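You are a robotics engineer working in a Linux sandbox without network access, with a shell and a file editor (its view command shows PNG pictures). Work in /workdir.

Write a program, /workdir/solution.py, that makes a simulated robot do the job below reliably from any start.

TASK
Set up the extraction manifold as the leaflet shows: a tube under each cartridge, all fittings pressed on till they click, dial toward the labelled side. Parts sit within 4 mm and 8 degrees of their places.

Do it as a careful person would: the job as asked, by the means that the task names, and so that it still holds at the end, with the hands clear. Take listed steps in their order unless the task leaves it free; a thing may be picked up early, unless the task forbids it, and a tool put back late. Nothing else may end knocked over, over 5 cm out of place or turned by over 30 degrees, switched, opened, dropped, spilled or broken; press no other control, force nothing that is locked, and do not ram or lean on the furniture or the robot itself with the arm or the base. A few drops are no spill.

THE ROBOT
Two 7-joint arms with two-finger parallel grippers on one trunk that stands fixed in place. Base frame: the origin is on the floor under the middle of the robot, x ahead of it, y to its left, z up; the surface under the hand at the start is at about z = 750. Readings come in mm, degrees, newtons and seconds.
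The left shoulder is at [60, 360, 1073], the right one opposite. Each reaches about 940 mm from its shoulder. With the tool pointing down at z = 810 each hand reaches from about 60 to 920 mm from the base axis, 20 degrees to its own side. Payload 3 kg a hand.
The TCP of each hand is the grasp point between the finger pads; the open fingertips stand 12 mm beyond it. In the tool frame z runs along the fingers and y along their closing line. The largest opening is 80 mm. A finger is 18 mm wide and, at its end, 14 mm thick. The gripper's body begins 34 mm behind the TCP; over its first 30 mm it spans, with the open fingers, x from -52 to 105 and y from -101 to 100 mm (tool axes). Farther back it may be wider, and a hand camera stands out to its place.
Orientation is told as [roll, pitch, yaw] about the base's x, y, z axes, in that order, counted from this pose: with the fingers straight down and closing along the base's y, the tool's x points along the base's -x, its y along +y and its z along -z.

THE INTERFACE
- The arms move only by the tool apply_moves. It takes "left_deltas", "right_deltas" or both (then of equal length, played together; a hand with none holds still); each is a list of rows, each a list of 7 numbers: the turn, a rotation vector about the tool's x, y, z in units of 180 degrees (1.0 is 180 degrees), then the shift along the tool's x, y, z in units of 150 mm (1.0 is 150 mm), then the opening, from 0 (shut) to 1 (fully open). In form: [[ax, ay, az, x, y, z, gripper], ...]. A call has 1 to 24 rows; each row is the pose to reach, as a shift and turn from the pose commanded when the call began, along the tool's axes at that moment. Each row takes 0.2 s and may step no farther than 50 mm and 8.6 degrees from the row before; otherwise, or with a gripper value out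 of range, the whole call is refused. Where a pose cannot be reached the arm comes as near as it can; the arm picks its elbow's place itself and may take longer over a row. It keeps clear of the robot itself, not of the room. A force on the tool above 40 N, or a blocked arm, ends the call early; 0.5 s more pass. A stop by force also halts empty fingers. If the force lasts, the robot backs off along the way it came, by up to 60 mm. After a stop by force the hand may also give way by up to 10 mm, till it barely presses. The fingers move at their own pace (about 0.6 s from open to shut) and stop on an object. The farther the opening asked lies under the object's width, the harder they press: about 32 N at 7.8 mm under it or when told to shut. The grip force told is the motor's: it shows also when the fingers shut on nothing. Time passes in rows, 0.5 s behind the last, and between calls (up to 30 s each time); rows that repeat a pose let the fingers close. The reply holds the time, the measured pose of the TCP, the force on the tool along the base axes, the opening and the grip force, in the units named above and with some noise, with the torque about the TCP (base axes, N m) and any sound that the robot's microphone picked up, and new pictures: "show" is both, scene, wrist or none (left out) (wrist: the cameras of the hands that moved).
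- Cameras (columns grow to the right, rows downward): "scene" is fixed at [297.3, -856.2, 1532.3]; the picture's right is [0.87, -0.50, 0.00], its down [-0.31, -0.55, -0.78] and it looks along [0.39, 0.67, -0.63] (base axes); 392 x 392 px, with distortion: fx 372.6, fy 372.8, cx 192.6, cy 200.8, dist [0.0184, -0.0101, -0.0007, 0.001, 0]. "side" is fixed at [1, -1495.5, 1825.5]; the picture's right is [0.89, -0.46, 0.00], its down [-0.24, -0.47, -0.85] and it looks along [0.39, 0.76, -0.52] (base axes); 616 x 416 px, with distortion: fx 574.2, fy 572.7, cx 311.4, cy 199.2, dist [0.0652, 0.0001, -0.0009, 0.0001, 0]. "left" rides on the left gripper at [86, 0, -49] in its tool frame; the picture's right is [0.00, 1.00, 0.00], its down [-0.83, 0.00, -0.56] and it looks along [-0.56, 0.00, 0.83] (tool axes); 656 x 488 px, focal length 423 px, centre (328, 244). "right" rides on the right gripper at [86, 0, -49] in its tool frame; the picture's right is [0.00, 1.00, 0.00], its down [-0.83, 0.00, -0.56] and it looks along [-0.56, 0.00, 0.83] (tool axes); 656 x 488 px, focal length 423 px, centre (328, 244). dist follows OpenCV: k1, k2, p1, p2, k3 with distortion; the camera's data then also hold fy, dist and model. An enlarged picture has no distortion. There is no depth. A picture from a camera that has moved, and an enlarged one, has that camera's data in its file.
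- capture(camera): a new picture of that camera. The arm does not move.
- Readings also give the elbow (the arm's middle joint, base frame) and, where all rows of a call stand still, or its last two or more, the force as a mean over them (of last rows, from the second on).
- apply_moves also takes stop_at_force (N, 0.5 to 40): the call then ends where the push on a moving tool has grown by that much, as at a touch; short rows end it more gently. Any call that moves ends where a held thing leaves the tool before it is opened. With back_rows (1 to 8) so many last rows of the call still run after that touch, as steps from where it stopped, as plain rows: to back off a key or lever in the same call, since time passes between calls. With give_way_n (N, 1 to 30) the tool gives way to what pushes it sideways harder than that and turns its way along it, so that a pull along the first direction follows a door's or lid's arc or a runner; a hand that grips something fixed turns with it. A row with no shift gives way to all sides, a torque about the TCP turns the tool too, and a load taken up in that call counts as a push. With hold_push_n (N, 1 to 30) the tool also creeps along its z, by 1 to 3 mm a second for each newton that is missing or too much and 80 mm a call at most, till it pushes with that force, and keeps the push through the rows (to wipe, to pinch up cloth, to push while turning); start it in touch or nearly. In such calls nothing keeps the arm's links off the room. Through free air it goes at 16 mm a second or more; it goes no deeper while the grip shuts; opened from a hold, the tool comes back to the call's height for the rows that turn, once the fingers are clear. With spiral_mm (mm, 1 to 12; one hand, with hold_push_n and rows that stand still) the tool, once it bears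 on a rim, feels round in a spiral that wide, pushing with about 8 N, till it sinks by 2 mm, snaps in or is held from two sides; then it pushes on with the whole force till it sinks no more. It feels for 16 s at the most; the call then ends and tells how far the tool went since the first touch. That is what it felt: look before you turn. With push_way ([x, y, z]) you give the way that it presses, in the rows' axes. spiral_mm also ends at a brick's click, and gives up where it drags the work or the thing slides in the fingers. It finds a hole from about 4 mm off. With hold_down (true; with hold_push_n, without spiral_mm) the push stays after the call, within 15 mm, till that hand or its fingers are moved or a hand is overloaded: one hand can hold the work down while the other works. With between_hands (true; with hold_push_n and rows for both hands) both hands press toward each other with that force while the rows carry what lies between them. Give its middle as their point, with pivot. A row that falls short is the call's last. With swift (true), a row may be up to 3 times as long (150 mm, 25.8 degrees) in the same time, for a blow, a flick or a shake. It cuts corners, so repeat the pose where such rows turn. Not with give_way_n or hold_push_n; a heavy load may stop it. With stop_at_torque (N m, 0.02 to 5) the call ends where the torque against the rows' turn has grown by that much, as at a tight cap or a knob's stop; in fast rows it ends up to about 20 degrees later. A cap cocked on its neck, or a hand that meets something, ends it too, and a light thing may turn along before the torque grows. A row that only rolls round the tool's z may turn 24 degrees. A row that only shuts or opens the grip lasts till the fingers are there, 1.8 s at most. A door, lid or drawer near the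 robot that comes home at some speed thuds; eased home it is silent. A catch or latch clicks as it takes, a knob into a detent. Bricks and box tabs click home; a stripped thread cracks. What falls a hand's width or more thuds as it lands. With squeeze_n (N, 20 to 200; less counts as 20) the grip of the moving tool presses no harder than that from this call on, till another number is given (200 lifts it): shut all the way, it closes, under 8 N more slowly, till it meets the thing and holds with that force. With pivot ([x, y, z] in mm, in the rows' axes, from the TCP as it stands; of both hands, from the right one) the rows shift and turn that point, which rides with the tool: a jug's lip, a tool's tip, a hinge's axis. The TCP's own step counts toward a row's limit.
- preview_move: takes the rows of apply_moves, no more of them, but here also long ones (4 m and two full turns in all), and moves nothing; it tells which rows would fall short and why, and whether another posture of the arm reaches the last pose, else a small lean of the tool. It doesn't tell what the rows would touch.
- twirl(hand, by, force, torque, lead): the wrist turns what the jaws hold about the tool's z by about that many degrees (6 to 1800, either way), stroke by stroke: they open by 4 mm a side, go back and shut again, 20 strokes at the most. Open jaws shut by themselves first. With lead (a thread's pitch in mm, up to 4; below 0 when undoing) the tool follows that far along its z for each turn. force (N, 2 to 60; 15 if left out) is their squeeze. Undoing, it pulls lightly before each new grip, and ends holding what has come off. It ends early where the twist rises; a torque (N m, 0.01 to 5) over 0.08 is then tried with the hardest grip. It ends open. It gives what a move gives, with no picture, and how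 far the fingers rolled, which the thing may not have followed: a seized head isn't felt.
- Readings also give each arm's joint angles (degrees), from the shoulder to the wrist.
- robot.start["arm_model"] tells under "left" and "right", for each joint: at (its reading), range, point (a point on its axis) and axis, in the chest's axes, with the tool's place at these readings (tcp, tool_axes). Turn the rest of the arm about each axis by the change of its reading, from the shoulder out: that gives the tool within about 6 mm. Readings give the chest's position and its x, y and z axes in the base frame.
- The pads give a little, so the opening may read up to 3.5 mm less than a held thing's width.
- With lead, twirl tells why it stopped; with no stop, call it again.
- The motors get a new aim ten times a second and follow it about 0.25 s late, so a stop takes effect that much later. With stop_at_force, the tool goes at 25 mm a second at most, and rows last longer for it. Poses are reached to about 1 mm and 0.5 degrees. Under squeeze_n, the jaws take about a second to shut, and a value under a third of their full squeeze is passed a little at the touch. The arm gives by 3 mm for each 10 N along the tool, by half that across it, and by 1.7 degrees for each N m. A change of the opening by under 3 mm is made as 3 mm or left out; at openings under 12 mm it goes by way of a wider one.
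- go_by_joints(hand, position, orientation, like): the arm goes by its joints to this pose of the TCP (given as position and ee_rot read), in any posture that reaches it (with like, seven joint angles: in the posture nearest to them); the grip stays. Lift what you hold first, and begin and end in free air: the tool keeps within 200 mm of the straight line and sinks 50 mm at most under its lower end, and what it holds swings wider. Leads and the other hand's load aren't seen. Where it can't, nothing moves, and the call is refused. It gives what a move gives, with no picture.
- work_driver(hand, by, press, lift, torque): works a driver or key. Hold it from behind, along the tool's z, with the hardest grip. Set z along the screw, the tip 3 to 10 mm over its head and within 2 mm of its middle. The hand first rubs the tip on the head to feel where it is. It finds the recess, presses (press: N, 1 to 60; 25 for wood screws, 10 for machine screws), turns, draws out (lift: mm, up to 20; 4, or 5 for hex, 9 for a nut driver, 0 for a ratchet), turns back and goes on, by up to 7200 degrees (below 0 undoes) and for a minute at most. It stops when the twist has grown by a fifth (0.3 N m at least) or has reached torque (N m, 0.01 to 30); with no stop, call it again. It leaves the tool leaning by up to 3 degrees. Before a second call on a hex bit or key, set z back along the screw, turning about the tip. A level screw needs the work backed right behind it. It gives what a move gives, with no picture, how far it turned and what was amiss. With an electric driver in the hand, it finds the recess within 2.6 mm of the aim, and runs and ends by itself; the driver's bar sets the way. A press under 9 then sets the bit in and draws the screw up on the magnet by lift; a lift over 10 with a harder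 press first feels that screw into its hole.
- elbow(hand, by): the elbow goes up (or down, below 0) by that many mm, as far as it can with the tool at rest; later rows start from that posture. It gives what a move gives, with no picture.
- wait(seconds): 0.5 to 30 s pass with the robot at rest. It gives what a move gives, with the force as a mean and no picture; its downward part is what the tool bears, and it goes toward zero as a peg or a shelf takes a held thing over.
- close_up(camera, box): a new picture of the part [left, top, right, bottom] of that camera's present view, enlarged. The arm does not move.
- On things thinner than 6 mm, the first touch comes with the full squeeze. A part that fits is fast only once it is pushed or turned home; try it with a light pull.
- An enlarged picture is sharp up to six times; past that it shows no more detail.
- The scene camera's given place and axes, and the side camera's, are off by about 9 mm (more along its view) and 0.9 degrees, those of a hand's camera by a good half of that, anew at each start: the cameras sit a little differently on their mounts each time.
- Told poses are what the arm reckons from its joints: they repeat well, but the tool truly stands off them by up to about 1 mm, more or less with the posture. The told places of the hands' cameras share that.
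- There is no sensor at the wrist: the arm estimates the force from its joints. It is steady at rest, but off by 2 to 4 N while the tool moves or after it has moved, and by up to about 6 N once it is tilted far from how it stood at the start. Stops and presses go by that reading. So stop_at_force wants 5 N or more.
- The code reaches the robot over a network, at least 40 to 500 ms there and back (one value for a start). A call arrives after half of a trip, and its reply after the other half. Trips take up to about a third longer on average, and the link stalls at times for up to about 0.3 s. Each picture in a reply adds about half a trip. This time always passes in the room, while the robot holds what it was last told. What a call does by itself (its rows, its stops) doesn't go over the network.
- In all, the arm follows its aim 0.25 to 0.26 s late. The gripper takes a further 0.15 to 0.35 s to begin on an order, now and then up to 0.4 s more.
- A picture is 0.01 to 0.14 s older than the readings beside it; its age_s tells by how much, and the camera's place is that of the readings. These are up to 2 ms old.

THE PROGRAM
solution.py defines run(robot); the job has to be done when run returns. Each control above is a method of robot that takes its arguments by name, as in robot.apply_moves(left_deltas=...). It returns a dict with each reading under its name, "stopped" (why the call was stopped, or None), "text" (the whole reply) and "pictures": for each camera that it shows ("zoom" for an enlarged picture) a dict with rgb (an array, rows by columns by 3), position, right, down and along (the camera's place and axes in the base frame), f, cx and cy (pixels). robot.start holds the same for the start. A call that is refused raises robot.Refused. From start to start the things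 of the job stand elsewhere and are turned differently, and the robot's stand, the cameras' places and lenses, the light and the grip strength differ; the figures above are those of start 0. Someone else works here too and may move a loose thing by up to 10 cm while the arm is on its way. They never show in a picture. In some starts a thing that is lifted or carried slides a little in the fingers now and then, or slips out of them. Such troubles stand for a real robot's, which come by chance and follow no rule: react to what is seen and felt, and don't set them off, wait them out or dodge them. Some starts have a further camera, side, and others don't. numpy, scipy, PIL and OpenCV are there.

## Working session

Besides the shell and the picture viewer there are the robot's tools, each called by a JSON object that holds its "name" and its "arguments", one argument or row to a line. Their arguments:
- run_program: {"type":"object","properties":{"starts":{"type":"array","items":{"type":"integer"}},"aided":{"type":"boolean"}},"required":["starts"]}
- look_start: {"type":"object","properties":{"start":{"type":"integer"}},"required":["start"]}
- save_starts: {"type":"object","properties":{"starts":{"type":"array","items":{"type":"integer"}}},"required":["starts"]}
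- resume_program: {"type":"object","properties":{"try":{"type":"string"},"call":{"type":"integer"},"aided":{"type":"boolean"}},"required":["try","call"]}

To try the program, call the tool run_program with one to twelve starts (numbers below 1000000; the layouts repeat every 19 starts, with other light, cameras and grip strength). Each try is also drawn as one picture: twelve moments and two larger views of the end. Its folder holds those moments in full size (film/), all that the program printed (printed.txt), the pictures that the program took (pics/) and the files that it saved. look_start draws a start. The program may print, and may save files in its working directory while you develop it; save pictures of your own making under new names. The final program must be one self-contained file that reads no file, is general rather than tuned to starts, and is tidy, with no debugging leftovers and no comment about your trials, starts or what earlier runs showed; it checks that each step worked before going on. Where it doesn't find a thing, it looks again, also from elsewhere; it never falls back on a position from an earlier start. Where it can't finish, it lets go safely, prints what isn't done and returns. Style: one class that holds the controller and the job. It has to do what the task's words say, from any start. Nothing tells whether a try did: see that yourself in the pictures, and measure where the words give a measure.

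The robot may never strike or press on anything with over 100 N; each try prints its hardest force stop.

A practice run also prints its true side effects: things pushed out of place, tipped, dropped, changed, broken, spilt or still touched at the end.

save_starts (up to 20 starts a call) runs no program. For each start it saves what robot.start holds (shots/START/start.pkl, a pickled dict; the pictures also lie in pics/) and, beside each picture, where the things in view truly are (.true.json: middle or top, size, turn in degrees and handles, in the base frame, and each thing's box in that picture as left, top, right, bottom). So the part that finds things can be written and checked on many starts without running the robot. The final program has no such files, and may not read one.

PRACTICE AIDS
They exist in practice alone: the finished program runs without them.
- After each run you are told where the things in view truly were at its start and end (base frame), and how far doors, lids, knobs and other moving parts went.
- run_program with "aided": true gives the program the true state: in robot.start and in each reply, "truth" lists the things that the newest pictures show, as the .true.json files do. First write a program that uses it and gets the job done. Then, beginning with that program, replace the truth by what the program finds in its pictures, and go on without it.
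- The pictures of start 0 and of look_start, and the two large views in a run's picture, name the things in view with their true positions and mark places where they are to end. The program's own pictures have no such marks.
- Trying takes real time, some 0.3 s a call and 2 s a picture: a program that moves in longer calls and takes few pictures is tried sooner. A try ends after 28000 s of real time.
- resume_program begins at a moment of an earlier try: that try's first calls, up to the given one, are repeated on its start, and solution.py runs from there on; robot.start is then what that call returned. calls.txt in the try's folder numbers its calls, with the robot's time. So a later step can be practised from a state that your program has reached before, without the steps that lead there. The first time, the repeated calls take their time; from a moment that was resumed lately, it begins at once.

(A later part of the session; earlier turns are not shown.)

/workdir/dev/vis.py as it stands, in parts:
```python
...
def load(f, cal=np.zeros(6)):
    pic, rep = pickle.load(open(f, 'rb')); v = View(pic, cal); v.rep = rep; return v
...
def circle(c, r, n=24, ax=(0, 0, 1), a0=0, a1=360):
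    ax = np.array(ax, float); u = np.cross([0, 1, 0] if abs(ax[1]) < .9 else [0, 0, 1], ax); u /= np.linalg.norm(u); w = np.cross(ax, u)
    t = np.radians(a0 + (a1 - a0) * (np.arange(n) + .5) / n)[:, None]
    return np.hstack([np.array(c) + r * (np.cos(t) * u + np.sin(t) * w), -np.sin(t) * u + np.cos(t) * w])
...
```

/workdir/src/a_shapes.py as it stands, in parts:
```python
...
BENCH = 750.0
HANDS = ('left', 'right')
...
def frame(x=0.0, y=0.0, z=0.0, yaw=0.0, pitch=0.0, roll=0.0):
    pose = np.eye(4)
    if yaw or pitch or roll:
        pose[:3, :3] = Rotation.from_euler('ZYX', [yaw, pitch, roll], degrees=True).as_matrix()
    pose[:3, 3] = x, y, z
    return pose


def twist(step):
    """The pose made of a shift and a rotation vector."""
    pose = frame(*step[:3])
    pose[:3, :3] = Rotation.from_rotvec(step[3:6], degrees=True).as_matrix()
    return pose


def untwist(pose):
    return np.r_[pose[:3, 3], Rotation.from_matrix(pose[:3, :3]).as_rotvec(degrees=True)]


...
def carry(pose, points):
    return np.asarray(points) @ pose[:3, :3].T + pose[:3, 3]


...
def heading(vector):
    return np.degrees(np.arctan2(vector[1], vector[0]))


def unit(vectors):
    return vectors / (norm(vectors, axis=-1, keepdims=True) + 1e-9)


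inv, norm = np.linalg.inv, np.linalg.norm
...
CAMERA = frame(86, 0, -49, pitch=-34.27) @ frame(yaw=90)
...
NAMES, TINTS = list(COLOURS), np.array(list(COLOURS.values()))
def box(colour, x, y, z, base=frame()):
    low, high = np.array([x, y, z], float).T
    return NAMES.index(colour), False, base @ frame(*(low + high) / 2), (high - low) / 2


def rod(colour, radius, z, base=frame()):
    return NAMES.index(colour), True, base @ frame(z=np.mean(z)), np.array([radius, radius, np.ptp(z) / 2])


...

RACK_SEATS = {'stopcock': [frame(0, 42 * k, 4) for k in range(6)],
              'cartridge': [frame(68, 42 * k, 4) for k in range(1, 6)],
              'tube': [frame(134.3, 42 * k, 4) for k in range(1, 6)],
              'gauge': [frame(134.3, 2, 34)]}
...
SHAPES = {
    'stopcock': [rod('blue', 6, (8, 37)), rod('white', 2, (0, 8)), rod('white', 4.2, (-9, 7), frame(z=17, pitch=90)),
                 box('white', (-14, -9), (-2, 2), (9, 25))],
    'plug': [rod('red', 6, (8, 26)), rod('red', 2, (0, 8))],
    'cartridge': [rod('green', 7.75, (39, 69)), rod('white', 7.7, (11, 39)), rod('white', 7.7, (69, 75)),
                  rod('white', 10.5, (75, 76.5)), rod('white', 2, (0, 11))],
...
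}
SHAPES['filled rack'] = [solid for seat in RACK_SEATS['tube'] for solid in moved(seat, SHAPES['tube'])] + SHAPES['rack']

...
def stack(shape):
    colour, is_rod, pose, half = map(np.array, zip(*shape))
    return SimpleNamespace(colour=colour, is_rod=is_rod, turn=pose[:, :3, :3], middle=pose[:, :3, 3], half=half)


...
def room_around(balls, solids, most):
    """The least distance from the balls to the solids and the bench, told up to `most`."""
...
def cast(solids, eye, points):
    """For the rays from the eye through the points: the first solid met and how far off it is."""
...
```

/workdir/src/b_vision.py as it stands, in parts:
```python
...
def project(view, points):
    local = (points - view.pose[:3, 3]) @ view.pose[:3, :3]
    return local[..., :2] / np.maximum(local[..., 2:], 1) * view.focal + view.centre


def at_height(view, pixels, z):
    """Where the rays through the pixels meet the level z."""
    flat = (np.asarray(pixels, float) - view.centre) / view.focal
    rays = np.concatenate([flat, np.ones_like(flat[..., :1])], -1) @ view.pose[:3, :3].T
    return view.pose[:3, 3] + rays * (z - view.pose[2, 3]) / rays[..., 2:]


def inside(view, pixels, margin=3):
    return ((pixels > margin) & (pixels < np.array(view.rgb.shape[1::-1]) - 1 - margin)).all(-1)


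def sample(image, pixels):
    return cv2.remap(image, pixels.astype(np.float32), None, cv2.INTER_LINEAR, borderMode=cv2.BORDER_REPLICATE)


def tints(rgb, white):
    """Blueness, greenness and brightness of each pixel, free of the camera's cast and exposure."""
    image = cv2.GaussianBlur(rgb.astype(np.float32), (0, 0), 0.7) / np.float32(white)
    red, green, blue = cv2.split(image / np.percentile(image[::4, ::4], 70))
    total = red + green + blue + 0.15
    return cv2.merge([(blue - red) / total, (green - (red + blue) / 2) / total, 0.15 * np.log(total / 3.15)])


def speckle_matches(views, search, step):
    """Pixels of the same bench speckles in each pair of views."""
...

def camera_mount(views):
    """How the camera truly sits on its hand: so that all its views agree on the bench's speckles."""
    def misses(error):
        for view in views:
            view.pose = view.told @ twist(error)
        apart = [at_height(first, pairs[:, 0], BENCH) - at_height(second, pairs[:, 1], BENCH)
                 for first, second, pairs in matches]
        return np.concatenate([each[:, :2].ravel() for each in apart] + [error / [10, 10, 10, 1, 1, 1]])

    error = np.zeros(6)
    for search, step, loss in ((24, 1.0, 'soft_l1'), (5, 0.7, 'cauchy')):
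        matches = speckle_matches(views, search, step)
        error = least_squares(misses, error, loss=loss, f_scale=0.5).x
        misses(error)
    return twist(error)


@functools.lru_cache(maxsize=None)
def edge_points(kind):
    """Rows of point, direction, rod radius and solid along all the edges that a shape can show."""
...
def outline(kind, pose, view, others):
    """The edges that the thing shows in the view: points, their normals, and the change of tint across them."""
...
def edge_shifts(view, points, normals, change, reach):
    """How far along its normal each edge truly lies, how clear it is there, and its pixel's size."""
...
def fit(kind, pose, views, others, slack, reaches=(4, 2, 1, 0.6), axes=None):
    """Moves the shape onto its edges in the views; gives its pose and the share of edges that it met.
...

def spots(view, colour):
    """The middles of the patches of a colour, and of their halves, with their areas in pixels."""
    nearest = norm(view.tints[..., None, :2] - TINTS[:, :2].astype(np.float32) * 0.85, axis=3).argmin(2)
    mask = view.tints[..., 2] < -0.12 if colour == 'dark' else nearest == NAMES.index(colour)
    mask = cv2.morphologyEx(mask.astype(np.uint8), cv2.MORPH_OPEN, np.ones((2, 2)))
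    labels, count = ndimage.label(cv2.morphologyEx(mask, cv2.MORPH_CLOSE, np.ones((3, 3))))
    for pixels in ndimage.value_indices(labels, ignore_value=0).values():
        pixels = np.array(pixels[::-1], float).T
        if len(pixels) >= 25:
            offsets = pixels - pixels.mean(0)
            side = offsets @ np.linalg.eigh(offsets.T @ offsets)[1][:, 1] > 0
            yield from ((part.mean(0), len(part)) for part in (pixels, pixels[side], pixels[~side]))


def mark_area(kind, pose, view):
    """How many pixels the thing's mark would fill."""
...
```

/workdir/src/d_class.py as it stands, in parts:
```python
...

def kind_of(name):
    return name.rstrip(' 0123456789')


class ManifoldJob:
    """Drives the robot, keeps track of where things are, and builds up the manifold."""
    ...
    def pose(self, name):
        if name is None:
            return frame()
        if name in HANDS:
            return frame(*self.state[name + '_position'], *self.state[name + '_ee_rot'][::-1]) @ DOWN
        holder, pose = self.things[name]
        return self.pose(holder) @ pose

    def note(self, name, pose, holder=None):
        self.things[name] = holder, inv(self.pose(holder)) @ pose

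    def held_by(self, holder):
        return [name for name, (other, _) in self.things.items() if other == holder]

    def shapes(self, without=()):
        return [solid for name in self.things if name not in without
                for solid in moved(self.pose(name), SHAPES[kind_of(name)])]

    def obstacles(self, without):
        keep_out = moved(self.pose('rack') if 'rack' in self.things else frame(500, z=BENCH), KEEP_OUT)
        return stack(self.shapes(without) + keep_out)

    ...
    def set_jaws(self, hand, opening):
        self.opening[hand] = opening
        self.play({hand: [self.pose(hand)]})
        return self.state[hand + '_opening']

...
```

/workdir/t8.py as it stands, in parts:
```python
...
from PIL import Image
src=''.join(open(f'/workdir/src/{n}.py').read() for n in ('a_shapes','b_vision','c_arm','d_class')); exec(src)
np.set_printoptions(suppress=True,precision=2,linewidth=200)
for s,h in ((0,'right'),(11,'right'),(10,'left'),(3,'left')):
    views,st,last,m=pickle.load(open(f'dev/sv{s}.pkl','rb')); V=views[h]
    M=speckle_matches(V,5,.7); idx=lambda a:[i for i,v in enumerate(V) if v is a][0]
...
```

View /workdir/v.png

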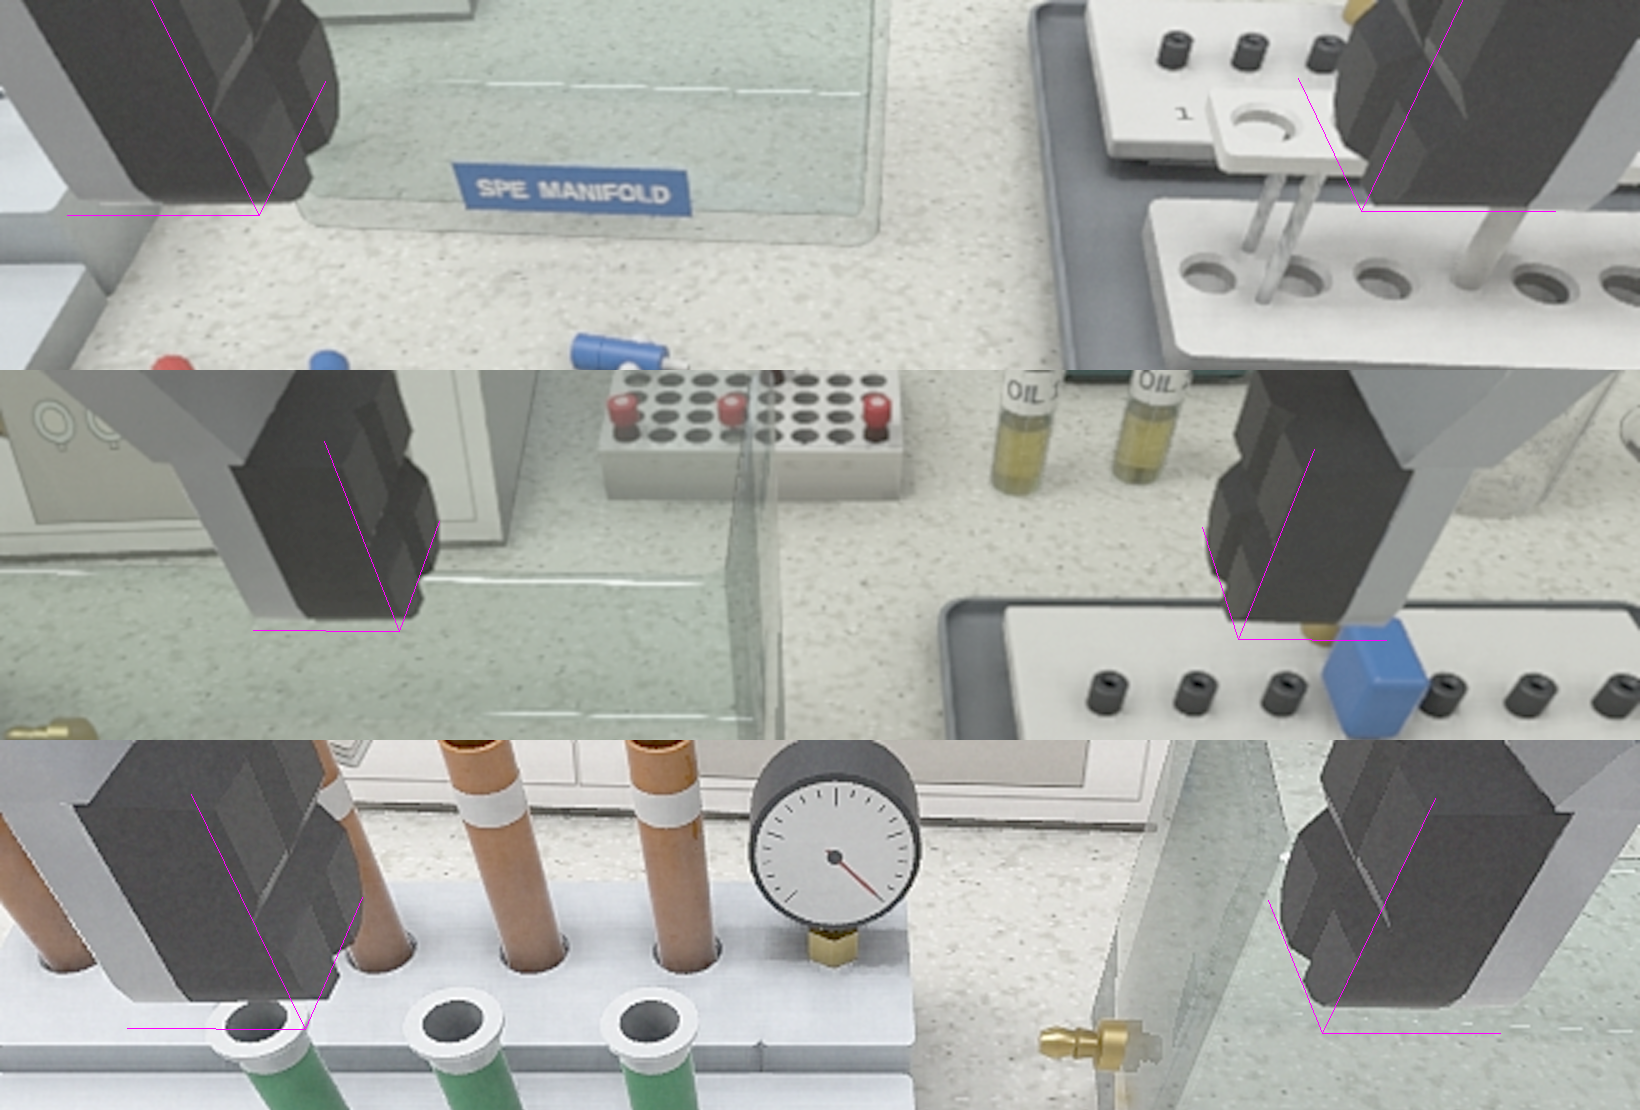

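```bash
cd /workdir && cat > t9.py <<'E'
import pickle,time,sys,glob,json,os
from PIL import Image
src=''.join(open(f'/workdir/src/{n}.py').read() for n in ('a_shapes','b_vision','c_arm','d_class')); exec(src)
np.set_printoptions(suppress=True,precision=2,linewidth=200)
C=[]
for s in range(12):
    views,st,last,m=pickle.load(open(f'dev/sv{s}.pkl','rb'))
    for h in HANDS:
        w=np.median(views[h][0].rgb.reshape(-1,3),0)
        T=np.mean([tints(v.rgb,w) for v in views[h]],0)
        C.append(SimpleNamespace(rgb=views[h][0].rgb,tints=T,pose=CAMERA@m[h],focal=422.9,centre=views[h][0].centre,hand=[],op=last[h+'_opening']))
for dims in [((-8.5,8.5),(40.3,51),(-6.5,11.5))]+[eval(a) for a in sys.argv[1:]]:
    x,y,z=dims
    SHAPES['pads']=[box('dark',x,sorted(s*np.array(y)),z) for s in (-1,1)]; edge_points.cache_clear()
    D=[];E={};ims=[]
    for v in C:
        p,sc=fit('pads',frame(),[v],[],np.array([5,5,5,.5,.5,.5]),(4,2,1,.6),axes=frame(5,0,6))
        D.append(np.r_[carry(p,[5,0,6])-[5,0,6],untwist(p)[3:],sc])
        P,N,ch=outline('pads',p,v,[]); sh,cl,px=edge_shifts(v,P,N,ch,1.5); L=carry(inv(p),P); L[:,1]=abs(L[:,1]); sg=-np.sign(ch[:,2])
        for l,a,c,g in zip(L,sh,cl,sg):
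            key=tuple('lo' if abs(l[k]-d[0])<.01 else 'hi' if abs(l[k]-d[1])<.01 else '-' for k,d in enumerate(dims))
            if c>.2: E.setdefault(key,[]).append(-a*g)
        if len(ims)<8:
            im=cv2.resize(np.clip(v.tints[...,2]*600+220,0,255).astype(np.uint8),None,fx=2.5,fy=2.5); im=np.dstack([im]*3)
            for u in project(v,P): cv2.circle(im,tuple(((u+.5)*2.5-.5).round().astype(int).tolist()),1,(255,0,255),-1)
            ims.append(im[900:,:500][::-1,::-1])
    D=np.array(D); print(dims,'\n mean',D.mean(0),'\n std',D.std(0), 'min score',D[:,6].min())
    for k,e in E.items(): print('  ',k,len(e),np.percentile(e,[10,50,90]))
Image.fromarray(np.vstack([np.hstack(ims[:4]),np.hstack(ims[4:])])).save('v.png'); print([v.op for v in C][:6])
E
python3 t9.py
```

```text
((-8.5, 8.5), (40.3, 51), (-6.5, 11.5)) 
 mean [-2.26 -0.24  0.57  0.01 -0.03 -0.01  0.5 ] 
 std [0.61 0.53 0.67 0.15 0.01 0.11 0.09] min score 0.26890117143806175
   ('-', 'lo', 'hi') 647 [-0.52  0.17  0.58]
   ('hi', '-', 'hi') 413 [-0.09 -0.02  0.03]
   ('hi', 'hi', '-') 700 [-0.02  0.    0.03]
   ('lo', 'lo', '-') 350 [-1.2  -0.63 -0.51]
   ('-', 'hi', 'lo') 44 [-1.2  -1.1  -0.99]
   ('lo', '-', 'lo') 35 [-0.95 -0.05  0.06]
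[80.1, 80.1, 80.1, 80.1, 80.0, 80.0]
```

View /workdir/v.png

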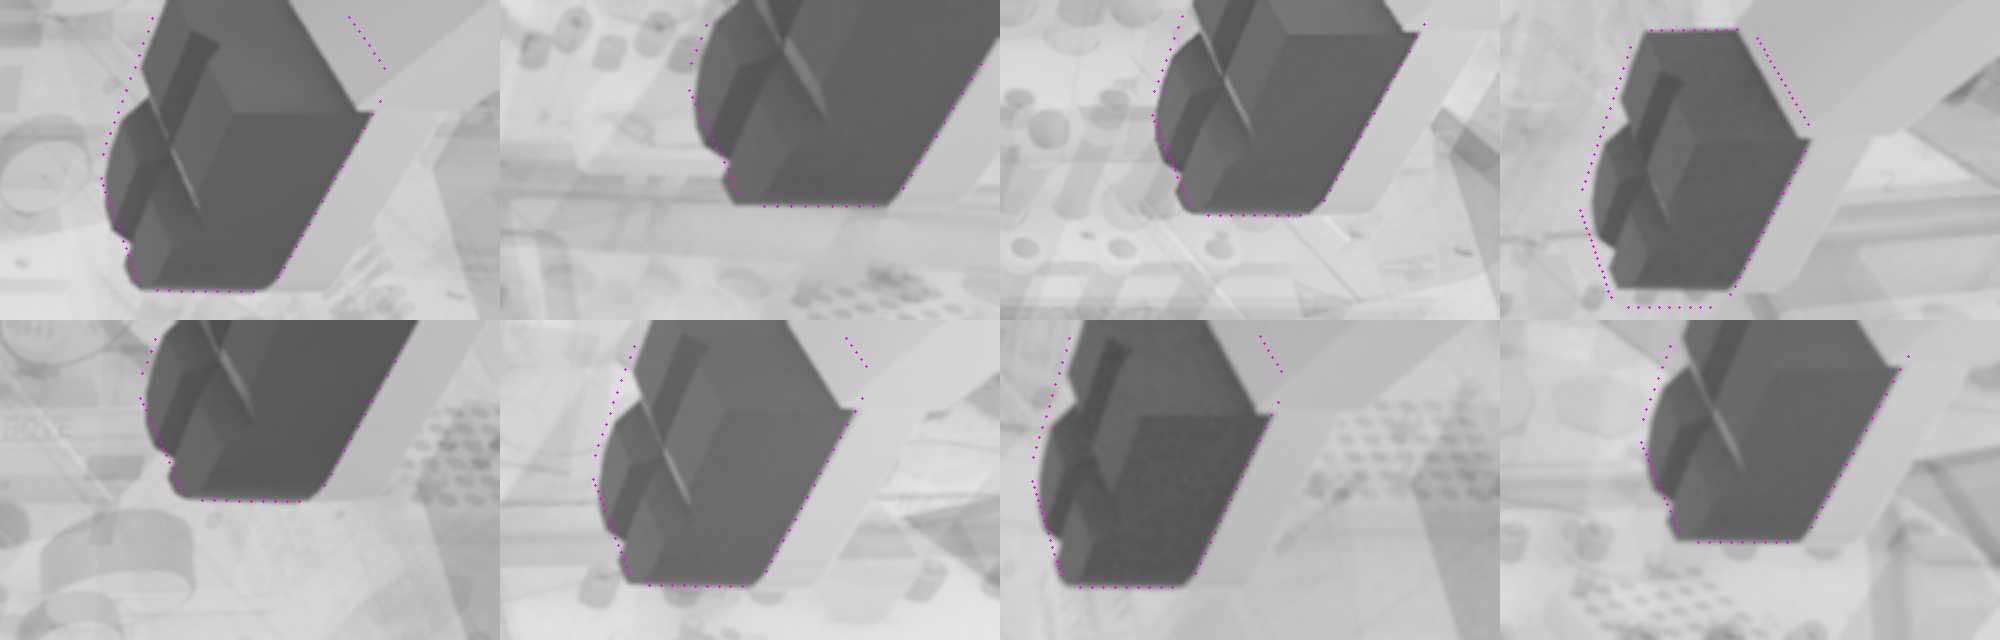

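```bash
cd /workdir && python3 - <<'E'
import re
p='/workdir/src/b_vision.py'; s=open(p).read()
a=s.index('def camera_mount(views):'); b=s.index('@functools.lru_cache(maxsize=None)\ndef edge_points')
s=s[:a]+'''def pad_edges(views, mount):
    """Points on the straight edges of the open pads (tool frame), and the pixels and pixel normals that they show at."""
    lines = [(point * np.array([1, side, 1]), way) for side in (-1, 1) for point, way in
             [((7.3, y, 12), (0, 1, 0)) for y in np.arange(43.5, 49)] + [((9, 49.9, z), (0, 0, side)) for z in range(-3, 9, 2)]]
    points, ways = map(np.array, zip(*lines))
    steady = SimpleNamespace(pose=CAMERA @ mount, focal=views[0].focal, centre=views[0].centre,
                             tints=np.mean([view.tints for view in views], 0))
    outward = unit(np.cross(ways, points - steady.pose[:3, 3]))
    outward *= np.sign((outward * (points * [1, 0, 1] + np.sign(points) * [0, 1, 0] * (abs(points) - 45))).sum(1))[:, None]
    change, seen = np.tile(-TINTS[NAMES.index('dark')], (len(points), 1)), points
    for reach in (3, 1):
        shifts, clear, _ = edge_shifts(steady, seen, outward, change, reach)
        seen = seen + shifts[:, None] * outward
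    pixels = project(steady, seen)
    kept = (clear > 0.15) & inside(views[0], pixels, 5)
    return points[kept], pixels[kept], unit(project(steady, seen + outward) - pixels)[kept]


def camera_mount(views):
    """How the camera truly sits on its hand: all views must agree on the bench's speckles and on the pads."""
    def misses(error):
        for view in views:
            view.pose = view.told @ twist(error)
        apart = [at_height(first, pairs[:, 0], BENCH) - at_height(second, pairs[:, 1], BENCH)
                 for first, second, pairs in matches]
        on_hand = SimpleNamespace(pose=CAMERA @ twist(error), focal=views[0].focal, centre=views[0].centre)
        beside = np.repeat(((project(on_hand, points) - pixels) * normals).sum(1), 40)
        return np.concatenate([each[:, :2].ravel() for each in apart] + [beside, error / [10, 10, 10, 1, 1, 1]])

    error, (points, pixels, normals) = np.zeros(6), (np.zeros((0, size)) for size in (3, 2, 2))
    for search, step in ((26, 1.0), (5, 0.7)):
        matches = speckle_matches(views, search, step)
        error = least_squares(misses, error, loss='soft_l1', f_scale=0.5).x
        points, pixels, normals = pad_edges(views, twist(error))
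        error = least_squares(misses, error, loss='soft_l1', f_scale=0.7).x
        misses(error)
    return twist(error)


'''+s[b:]
open(p,'w').write(s)
E
cat > t9.py <<'E'
import pickle,time,sys,glob,json,os
src=''.join(open(f'/workdir/src/{n}.py').read() for n in ('a_shapes','b_vision','c_arm','d_class')); exec(src)
np.set_printoptions(suppress=True,precision=2,linewidth=200)
D=[]
for s in range(12):
    views,st,last,m=pickle.load(open(f'dev/sv{s}.pkl','rb'))
    for h in HANDS:
        w=np.median(views[h][0].rgb.reshape(-1,3),0)
        for v in views[h]: v.tints=tints(v.rgb,w)
        P,U,N=pad_edges(views[h],m[h]); V=SimpleNamespace(pose=CAMERA@m[h],focal=422.9,centre=views[h][0].centre)
        r=((U-project(V,P))*N).sum(1)*norm(P-V.pose[:3,3],axis=1)/422.9
        D.append([np.median(r[(P[:,2]==12)==a][(P[(P[:,2]==12)==a,1]>0)==b]) for a in (True,False) for b in (True,False)]+[len(P)])
D=np.array(D); print(np.nanmean(D,0),np.nanstd(D,0),D[:,4])
E
python3 t9.py
```

```text
[-0.88 -0.87 -1.09 -0.49 23.54] [0.54 0.54 0.61 0.84 1.04] [24. 20. 24. 23. 22. 24. 24. 24. 24. 24. 23. 24. 24. 21. 24. 24. 24. 24. 24. 24. 24. 24. 24. 24.]
```

```bash
cd /workdir && python3 - <<'E'
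p='/workdir/src/b_vision.py'; s=open(p).read()
a=s.index('    lines = [(point * np.array'); b=s.index('    change, seen = np.tile')
s=s[:a]+'''    marks = np.array([[(6.75, y, 11.3), (0.61, 0, 0.79)] for y in np.arange(43, 48.5)]
                     + [[(9, 49, z), (0.55, 0.84, 0)] for z in range(-3, 9, 2)])
    points, outward = np.vstack([marks, marks * [1, -1, 1]]).transpose(1, 0, 2)
    steady = SimpleNamespace(pose=CAMERA @ mount, focal=views[0].focal, centre=views[0].centre,
                             tints=np.mean([view.tints for view in views], 0))
'''+s[b:]
open(p,'w').write(s)
E
cat > src/e_find.py <<'E'

    def refit(self, name, views, slack, reaches=(4, 2, 1, 0.6)):
        """Fits a known thing anew; tells whether it was seen."""
        pose, score = fit(kind_of(name), self.pose(name), views, self.shapes([name]), slack, reaches)
        if score >= SEEN:
            self.note(name, pose, self.things[name][0])
        return score >= SEEN

    def add(self, kind, pose, holder=None):
        names = (kind if kind not in RACK_SEATS else f'{kind} {number}' for number in itertools.count(1))
        self.note(next(name for name in names if name not in self.things), pose, holder)

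    def count(self, kind):
        return sum(kind_of(name) == kind for name in self.things)

    def within_work(self, pose):
        """Whether a place is on the part of the bench that the job takes up."""
        if 'rack' not in self.things:
            return 250 < pose[0, 3] < 1000 and abs(pose[1, 3]) < 800
        x, y, _ = carry(inv(self.pose('rack')), pose[:3, 3])
        return -170 < x < 215 and -850 < y < 380

    def guesses(self, kind, view, stances):
        """For each patch of the kind's colour that nothing known accounts for, the poses that would."""
        colour = SHAPES[kind][0][0]
        solids = stack(view.hand + self.shapes())
        for pixel, area in spots(view, NAMES[colour]):
            rays = at_height(view, pixel + 3 * np.array([[0, 0], [1, 0], [-1, 0], [0, 1], [0, -1]]), BENCH)
            met, _ = cast(solids, view.pose[:3, 3], rays)
            if (solids.colour[met[met >= 0]] == colour).any():
                continue
            marks = [(stance @ SHAPES[kind][0][2])[:3, 3] for stance in stances]
            poses = [frame(*at_height(view, pixel, mark[2]) - mark) @ stance for mark, stance in zip(marks, stances)]
            poses = [pose for pose in poses if 0.35 < area / mark_area(kind, pose, view) < 1.5 and self.within_work(pose)]
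            if poses:
                yield poses

    def find(self, kind, views, stances, slack):
        """The best fit of one more thing of a kind, or None."""
        best, known = (None, SEEN), self.shapes()
        for view in views:
            for poses in self.guesses(kind, view, stances):
                likely = sorted(poses, key=lambda pose: -likeness(kind, pose, view))[:5]
                pose, score = max((fit(kind, pose, [view], known, slack, (7, 3.5, 2)) for pose in likely), key=lambda f: f[1])
                if score > 0.6 * best[1]:
                    best = max(best, fit(kind, pose, views, known, slack, (4, 2, 1)), key=lambda f: f[1])
                if best[1] > SURE:
                    return best
        return best

    def find_all(self, views):
        """Finds what is not yet known, and takes what lies loose as unknown."""
        for name in self.held_by(None) + self.held_by('rack'):
            if kind_of(name) in RACK_SEATS:
                del self.things[name]
        for kind, stances in STANDING.items():
            if kind not in self.things:
                pose, score = self.find('filled rack' if kind == 'rack' else kind, views, stances, UPRIGHT)
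                self.log(kind, pose, score)
                if pose is not None:
                    self.note(kind, pose)
        for kind, seats in RACK_SEATS.items():
            for seat in seats if 'rack' in self.things else ():
                spins = range(0, 360, 45) if kind == 'stopcock' else (0,)
                poses = [self.pose('rack') @ seat @ frame(yaw=spin) for spin in spins]
                if max(likeness(kind, pose, view) for pose in poses for view in views) > 0.3:
                    pose, score = max((fit(kind, pose, views, self.shapes(), SEATED) for pose in poses), key=lambda f: f[1])
                    self.log(kind, pose, score)
                    if score >= SEEN:
                        self.add(kind, pose, 'rack')
        for kind, number in NEEDED.items():
            stances = [frame(z=BENCH, yaw=yaw) @ stance for yaw in range(0, 360, 15) for stance in LYING[kind]]
            while self.count(kind) < number:
                pose, score = self.find(kind, views, stances, LOOSE)
                self.log(kind, pose, score)
                if pose is None:
                    break
                self.add(kind, pose)
E
cat >> src/b_vision.py <<'E'
@functools.lru_cache(maxsize=None)
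def core_points(kind):
    """Points inside a shape's solids, and the tints that they should show."""
    shape = [solid for solid in SHAPES[kind] if NAMES[solid[0]] != 'glass']
    points = [carry(pose, np.outer((-0.75, -0.25, 0.25, 0.75), half * (half == half.max()) * ((0, 0, 1) if is_rod else 1)))
              for _, is_rod, pose, half in shape]
    return np.vstack(points), np.repeat(TINTS[[solid[0] for solid in shape]], 4, 0)


def likeness(kind, pose, view):
    """A quick measure, up to 1, of how well the colours in the view suit the thing at that pose."""
    points, wanted = core_points(kind)
    pixels = project(view, carry(pose, points))
    apart = norm(sample(view.tints, pixels[None])[0] - wanted, axis=1)
    worth = np.where(wanted.any(1), 1, 0.3)
    return (np.maximum(0, 1 - apart / 0.22) * inside(view, pixels)) @ worth / worth.sum()


E
python3 - <<'E'
p='/workdir/src/d_class.py'; s=open(p).read()
s=s.replace('''

def kind_of(name):''','''
NEEDED = {'tube': 5, 'cartridge': 5, 'stopcock': 5, 'plug': 1, 'gauge': 1}
STANDING = {'rack': [frame(z=BENCH, yaw=yaw) @ frame(y=-42 * k) for yaw in range(-20, 21, 10) for k in range(1)],
            'tank': [frame(z=BENCH, yaw=yaw) for yaw in range(-45, 46, 9)],
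            'lid': [frame(z=BENCH + 4, yaw=yaw) for yaw in range(0, 360, 6)],
            'carrier': [frame(z=BENCH + 4, yaw=yaw) for yaw in range(-90, 90, 6)]}
LYING = {'stopcock': [frame(z=6, pitch=90) @ frame(yaw=spin) for spin in (107, -107)],
         'cartridge': [frame(z=7.25, pitch=87.55)], 'plug': [frame(z=6, pitch=90)], 'tube': [frame(z=8, pitch=90)],
         'gauge': [frame(z=9, pitch=90) @ frame(yaw=spin) for spin in (0, 180)]}

# How far a fit may shift a thing (x, y, z) and turn it (about x, y, z), and the shares of its edges that it must meet.
UPRIGHT = np.array([20, 20, 0.3, 0.1, 0.1, 10])
SEATED = np.array([2, 2, 0.5, 2, 2, 20])
LOOSE = np.array([10, 10, 1, 3, 3, 20])
SEEN, SURE = 0.4, 0.55


def kind_of(name):''')
open(p,'w').write(s)
E
cat > dev/off.py <<'E'
import pickle,time,sys,glob,json,os,re
from PIL import Image
import numpy as np
np.set_printoptions(suppress=True,precision=2,linewidth=200)
exec(''.join(open(f).read() for f in sorted(glob.glob('/workdir/src/*.py'))))
def show(p):
    if p is None: return 'None'
    z=p[:3,2]; return '%6.1f %6.1f %6.1f lean %5.1f to %6.1f  x-axis %6.1f/%5.1f'%(*p[:3,3],np.degrees(np.arccos(np.clip(z[2],-1,1))),heading(z),heading(p[:3,0]),np.degrees(np.arcsin(np.clip(p[2,0],-1,1))))
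def load(s,recal=False):
    views,st,last,m=pickle.load(open(f'/workdir/dev/sv{s}.pkl','rb'))
    job=ManifoldJob(SimpleNamespace(start=st)); job.state=last
    for h in HANDS:
        job.white[h]=np.median(views[h][0].rgb.reshape(-1,3),0)+1
        for v in views[h]: v.tints=tints(v.rgb,job.white[h])
        if recal: m[h]=camera_mount(views[h])
        job.mount[h]=m[h]
    if recal:
        pickle.dump(({h:[SimpleNamespace(**{k:x for k,x in vars(v).items() if k!='tints'}) for v in views[h]] for h in HANDS},st,last,m),open(f'/workdir/dev/sv{s}.pkl','wb'))
    return job,[v for p in zip(views['left'],views['right']) for v in p]
def draw(job,v,names=None,sc=1):
    im=cv2.resize(v.rgb,None,fx=sc,fy=sc,interpolation=cv2.INTER_CUBIC)
    for n in names or job.things:
        P,N,ch=outline(kind_of(n),job.pose(n),v,v.hand+job.shapes([n]))
        for u,c in zip(project(v,P),ch): cv2.circle(im,tuple(np.round(((u+.5)*sc-.5)*8).astype(int).tolist()),6,(255,0,255) if c.any() else (255,255,0),-1,cv2.LINE_AA,3)
    return im[::-1,::-1]
def sheet(ims,cols,out='/workdir/v.png'):
    ims=list(ims)
    while len(ims)%cols: ims.append(ims[0]*0)
    Image.fromarray(np.vstack([np.hstack(ims[i:i+cols]) for i in range(0,len(ims),cols)])).save(out)
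E
cat > t10.py <<'E'
exec(open('/workdir/dev/off.py').read())
for s in range(12):
    job,V=load(s,True); print(s,[untwist(job.mount[h]) for h in HANDS])
E
python3 t10.py
```

```text
0 [array([-2.46,  4.9 ,  7.45,  0.07,  0.11, -0.7 ]), array([ 1.33,  1.69, 17.36, -0.16, -0.08, -0.05])]
1 [array([ 3.3 , -2.96,  1.72,  0.23,  0.69, -0.6 ]), array([ 1.3 ,  1.14, -6.2 , -0.14,  0.51,  0.21])]
2 [array([ 1.63, -4.15,  8.71, -0.14, -0.43, -0.63]), array([-0.7 ,  2.46,  5.03,  0.15, -0.48, -0.13])]
3 [array([-6.71,  2.18,  3.86,  0.14, -0.06, -0.27]), array([ 4.28, -2.14,  0.77,  0.38,  0.1 , -0.05])]
4 [array([-2.61, -1.66,  4.5 ,  0.19, -0.1 , -0.06]), array([-1.7 ,  1.76, -4.19, -0.22, -0.24, -0.37])]
5 [array([ 0.11,  3.38, 10.7 , -0.42, -0.06, -0.26]), array([ 0.67,  0.99, -3.37,  0.2 ,  0.25, -0.44])]
6 [array([-6.65,  1.46,  4.65,  0.32,  0.57, -0.31]), array([ 4.57,  3.08, 11.99,  0.1 ,  0.15,  0.2 ])]
7 [array([-2.87,  0.12,  6.23, -0.37,  0.15,  0.04]), array([-1.94,  1.1 , -4.74, -0.27, -0.31, -0.28])]
8 [array([-4.46,  0.61,  4.79,  0.02,  0.06, -0.4 ]), array([-1.51,  2.08,  8.23,  0.31,  0.5 ,  0.31])]
9 [array([-0.15,  0.84,  0.28,  0.32, -0.27,  0.17]), array([-0.51,  3.78, -6.75,  0.5 ,  0.16,  0.17])]
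10 [array([ 3.68, -2.51,  3.24, -0.85, -0.42,  0.25]), array([ 1.64,  3.52,  2.4 ,  0.4 ,  0.3 , -0.28])]
11 [array([-3.33,  1.94,  9.27,  0.17, -0.61, -0.82]), array([-0.47, -2.77, -8.25,  0.29,  0.2 , -0.34])]
```

```bash
cd /workdir && python3 - <<'E'
p='/workdir/src/e_find.py'; s=open(p).read()
a=s.index('    def find(self'); b=s.index('    def find_all')
s=s[:a]+'''    def find(self, kind, number, views, stances, slack):
        """Adds things of a kind until there are that many: clear fits at once, fair ones if no view has better."""
        shape, found = 'filled rack' if kind == 'rack' else kind, []
        for view, least in [(view, SURE) for view in views] + [(None, SEEN)]:
            if self.count(kind) >= number:
                return
            known = self.shapes()
            for poses in self.guesses(shape, view, stances) if view else ():
                likely = sorted(poses, key=lambda pose: -likeness(shape, pose, view))[:5]
                pose, score = best_fit(shape, likely, [view], known, slack, (7, 3.5, 2))
                if score > 0.6 * SEEN:
                    found.append(fit(shape, pose, views, known, slack, (4, 2, 1)))
            for pose, score in sorted(found, key=lambda each: -each[1]):
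                mark = (pose @ SHAPES[kind][0][2])[:3, 3]
                if score >= least and self.count(kind) < number and self.vacant(mark):
                    self.log('found', kind, pose, score)
                    self.add(kind, pose)

    def vacant(self, point):
        return room_around(np.array([[*point, 0]]), self.obstacles(), 3) >= 3

'''+s[b:]
a=s.index('        for kind, stances in STANDING'); b=s.index('        for kind, seats in RACK_SEATS')
s=s[:a]+'''        for kind, stances in STANDING.items():
            self.find(kind, 1, views, stances, UPRIGHT)
'''+s[b:]
s=s.replace("pose, score = max((fit(kind, pose, views, self.shapes(), SEATED) for pose in poses), key=lambda f: f[1])","pose, score = best_fit(kind, poses, views, self.shapes(), SEATED)").replace("self.log(kind, pose, score)","self.log('seated', kind, pose, score)")
a=s.index('            while self.count(kind) < number:\n                pose, score = self.find')
s=s[:a]+'''            self.find(kind, number, views, stances, LOOSE)
'''
open(p,'w').write(s)
p='/workdir/src/b_vision.py'; s=open(p).read()
s=s.replace('''def spots(view, colour):''','''def best_fit(kind, poses, *how):
    return max((fit(kind, pose, *how) for pose in poses), key=lambda each: each[1])


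def spots(view, colour):''')
s=s.replace('''    nearest = norm(view.tints[..., None, :2] - TINTS[:, :2].astype(np.float32) * 0.85, axis=3).argmin(2)
    mask = view.tints[..., 2] < -0.12 if colour == 'dark' else nearest == NAMES.index(colour)
''','''    hues = 0.85 * np.float32(TINTS[:, :2])
    nearest = (view.tints[..., :2] @ hues.T - (hues ** 2).sum(1) / 2).argmax(2)
    mask = view.tints[..., 2] < -0.12 if colour == 'dark' else nearest == NAMES.index(colour)
''')
open(p,'w').write(s)
p='/workdir/src/a_shapes.py'; s=open(p).read()
a=s.index("SHAPES['filled rack']"); b=s.index('\n',a)
s=s[:a]+'''SHAPES['filled rack'] = [rod(colour, 8, z, seat) for seat in RACK_SEATS['tube'] for colour, z in
                         (('amber', (40, 79)), ('white', (79, 87)), ('amber', (87, 100)))] + SHAPES['rack']'''+s[b:]
open(p,'w').write(s)
p='/workdir/src/d_class.py'; s=open(p).read()
s=s.replace("frame(z=BENCH, yaw=yaw) @ frame(y=-42 * k) for yaw in range(-20, 21, 10) for k in range(1)","frame(z=BENCH, yaw=yaw) for yaw in range(-30, 31, 3)").replace("def obstacles(self, without):","def obstacles(self, without=()):")
open(p,'w').write(s)
E
cat >> dev/off.py <<'E'
def truth(s):
    return [t for t in json.load(open(f'/workdir/shots/{s%19}/pics/000_scene.true.json'))['things']]
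E
cat > t11.py <<'E'
exec(open('/workdir/dev/off.py').read())
verbose=len(sys.argv)==2
for s in map(int,sys.argv[1:]):
    job,V=load(s); L=[]
    ManifoldJob.log=lambda self,a,k,p,sc: (L.append((a,k,sc)),verbose and print(a,k,show(p),round(sc,2)))
    t0=time.time(); job.find_all(V); 
    print(s,'t',round(time.time()-t0,1),{k:job.count(k) for k in NEEDED},' '.join('%s%s:%.2f'%('*'*(a=='seated'),k[:4],sc) for a,k,sc in L))
    pickle.dump(job.things,open(f'dev/th{s}.pkl','wb'))
    if verbose: sheet([draw(job,v) for v in V[:6]],3)
E
python3 t11.py 0
```

```text
found tank  770.9 -199.3  749.9 lean   0.0 to   42.5  x-axis   -3.9/ -0.0 0.56
found cartridge  548.5   82.7  759.3 lean  89.9 to    0.8  x-axis    5.7/-89.9 0.51
found cartridge  608.6 -258.8  757.0 lean  88.0 to  125.3  x-axis  126.2/-88.0 0.41
found stopcock  650.9  287.9  756.1 lean  90.7 to  -61.0  x-axis -150.7/ 17.8 0.53
found stopcock  615.1  176.7  756.3 lean  90.8 to  -78.3  x-axis -168.1/ 13.9 0.48
found stopcock  620.5 -134.2  755.2 lean  91.4 to   16.2  x-axis  -73.4/ 16.2 0.47
found stopcock  598.0   44.5  756.2 lean  91.0 to -110.0  x-axis  160.3/ 17.1 0.46
found stopcock  650.7 -238.2  756.7 lean  93.1 to   74.3  x-axis  -14.7/ 17.3 0.43
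found plug  633.1  -90.2  755.9 lean  91.0 to   39.5  x-axis -151.8/-89.0 0.49
0 t 28.2 {'tube': 0, 'cartridge': 2, 'stopcock': 5, 'plug': 1, 'gauge': 0} tank:0.56 cart:0.51 cart:0.41 stop:0.53 stop:0.48 stop:0.47 stop:0.46 stop:0.43 plug:0.49
```

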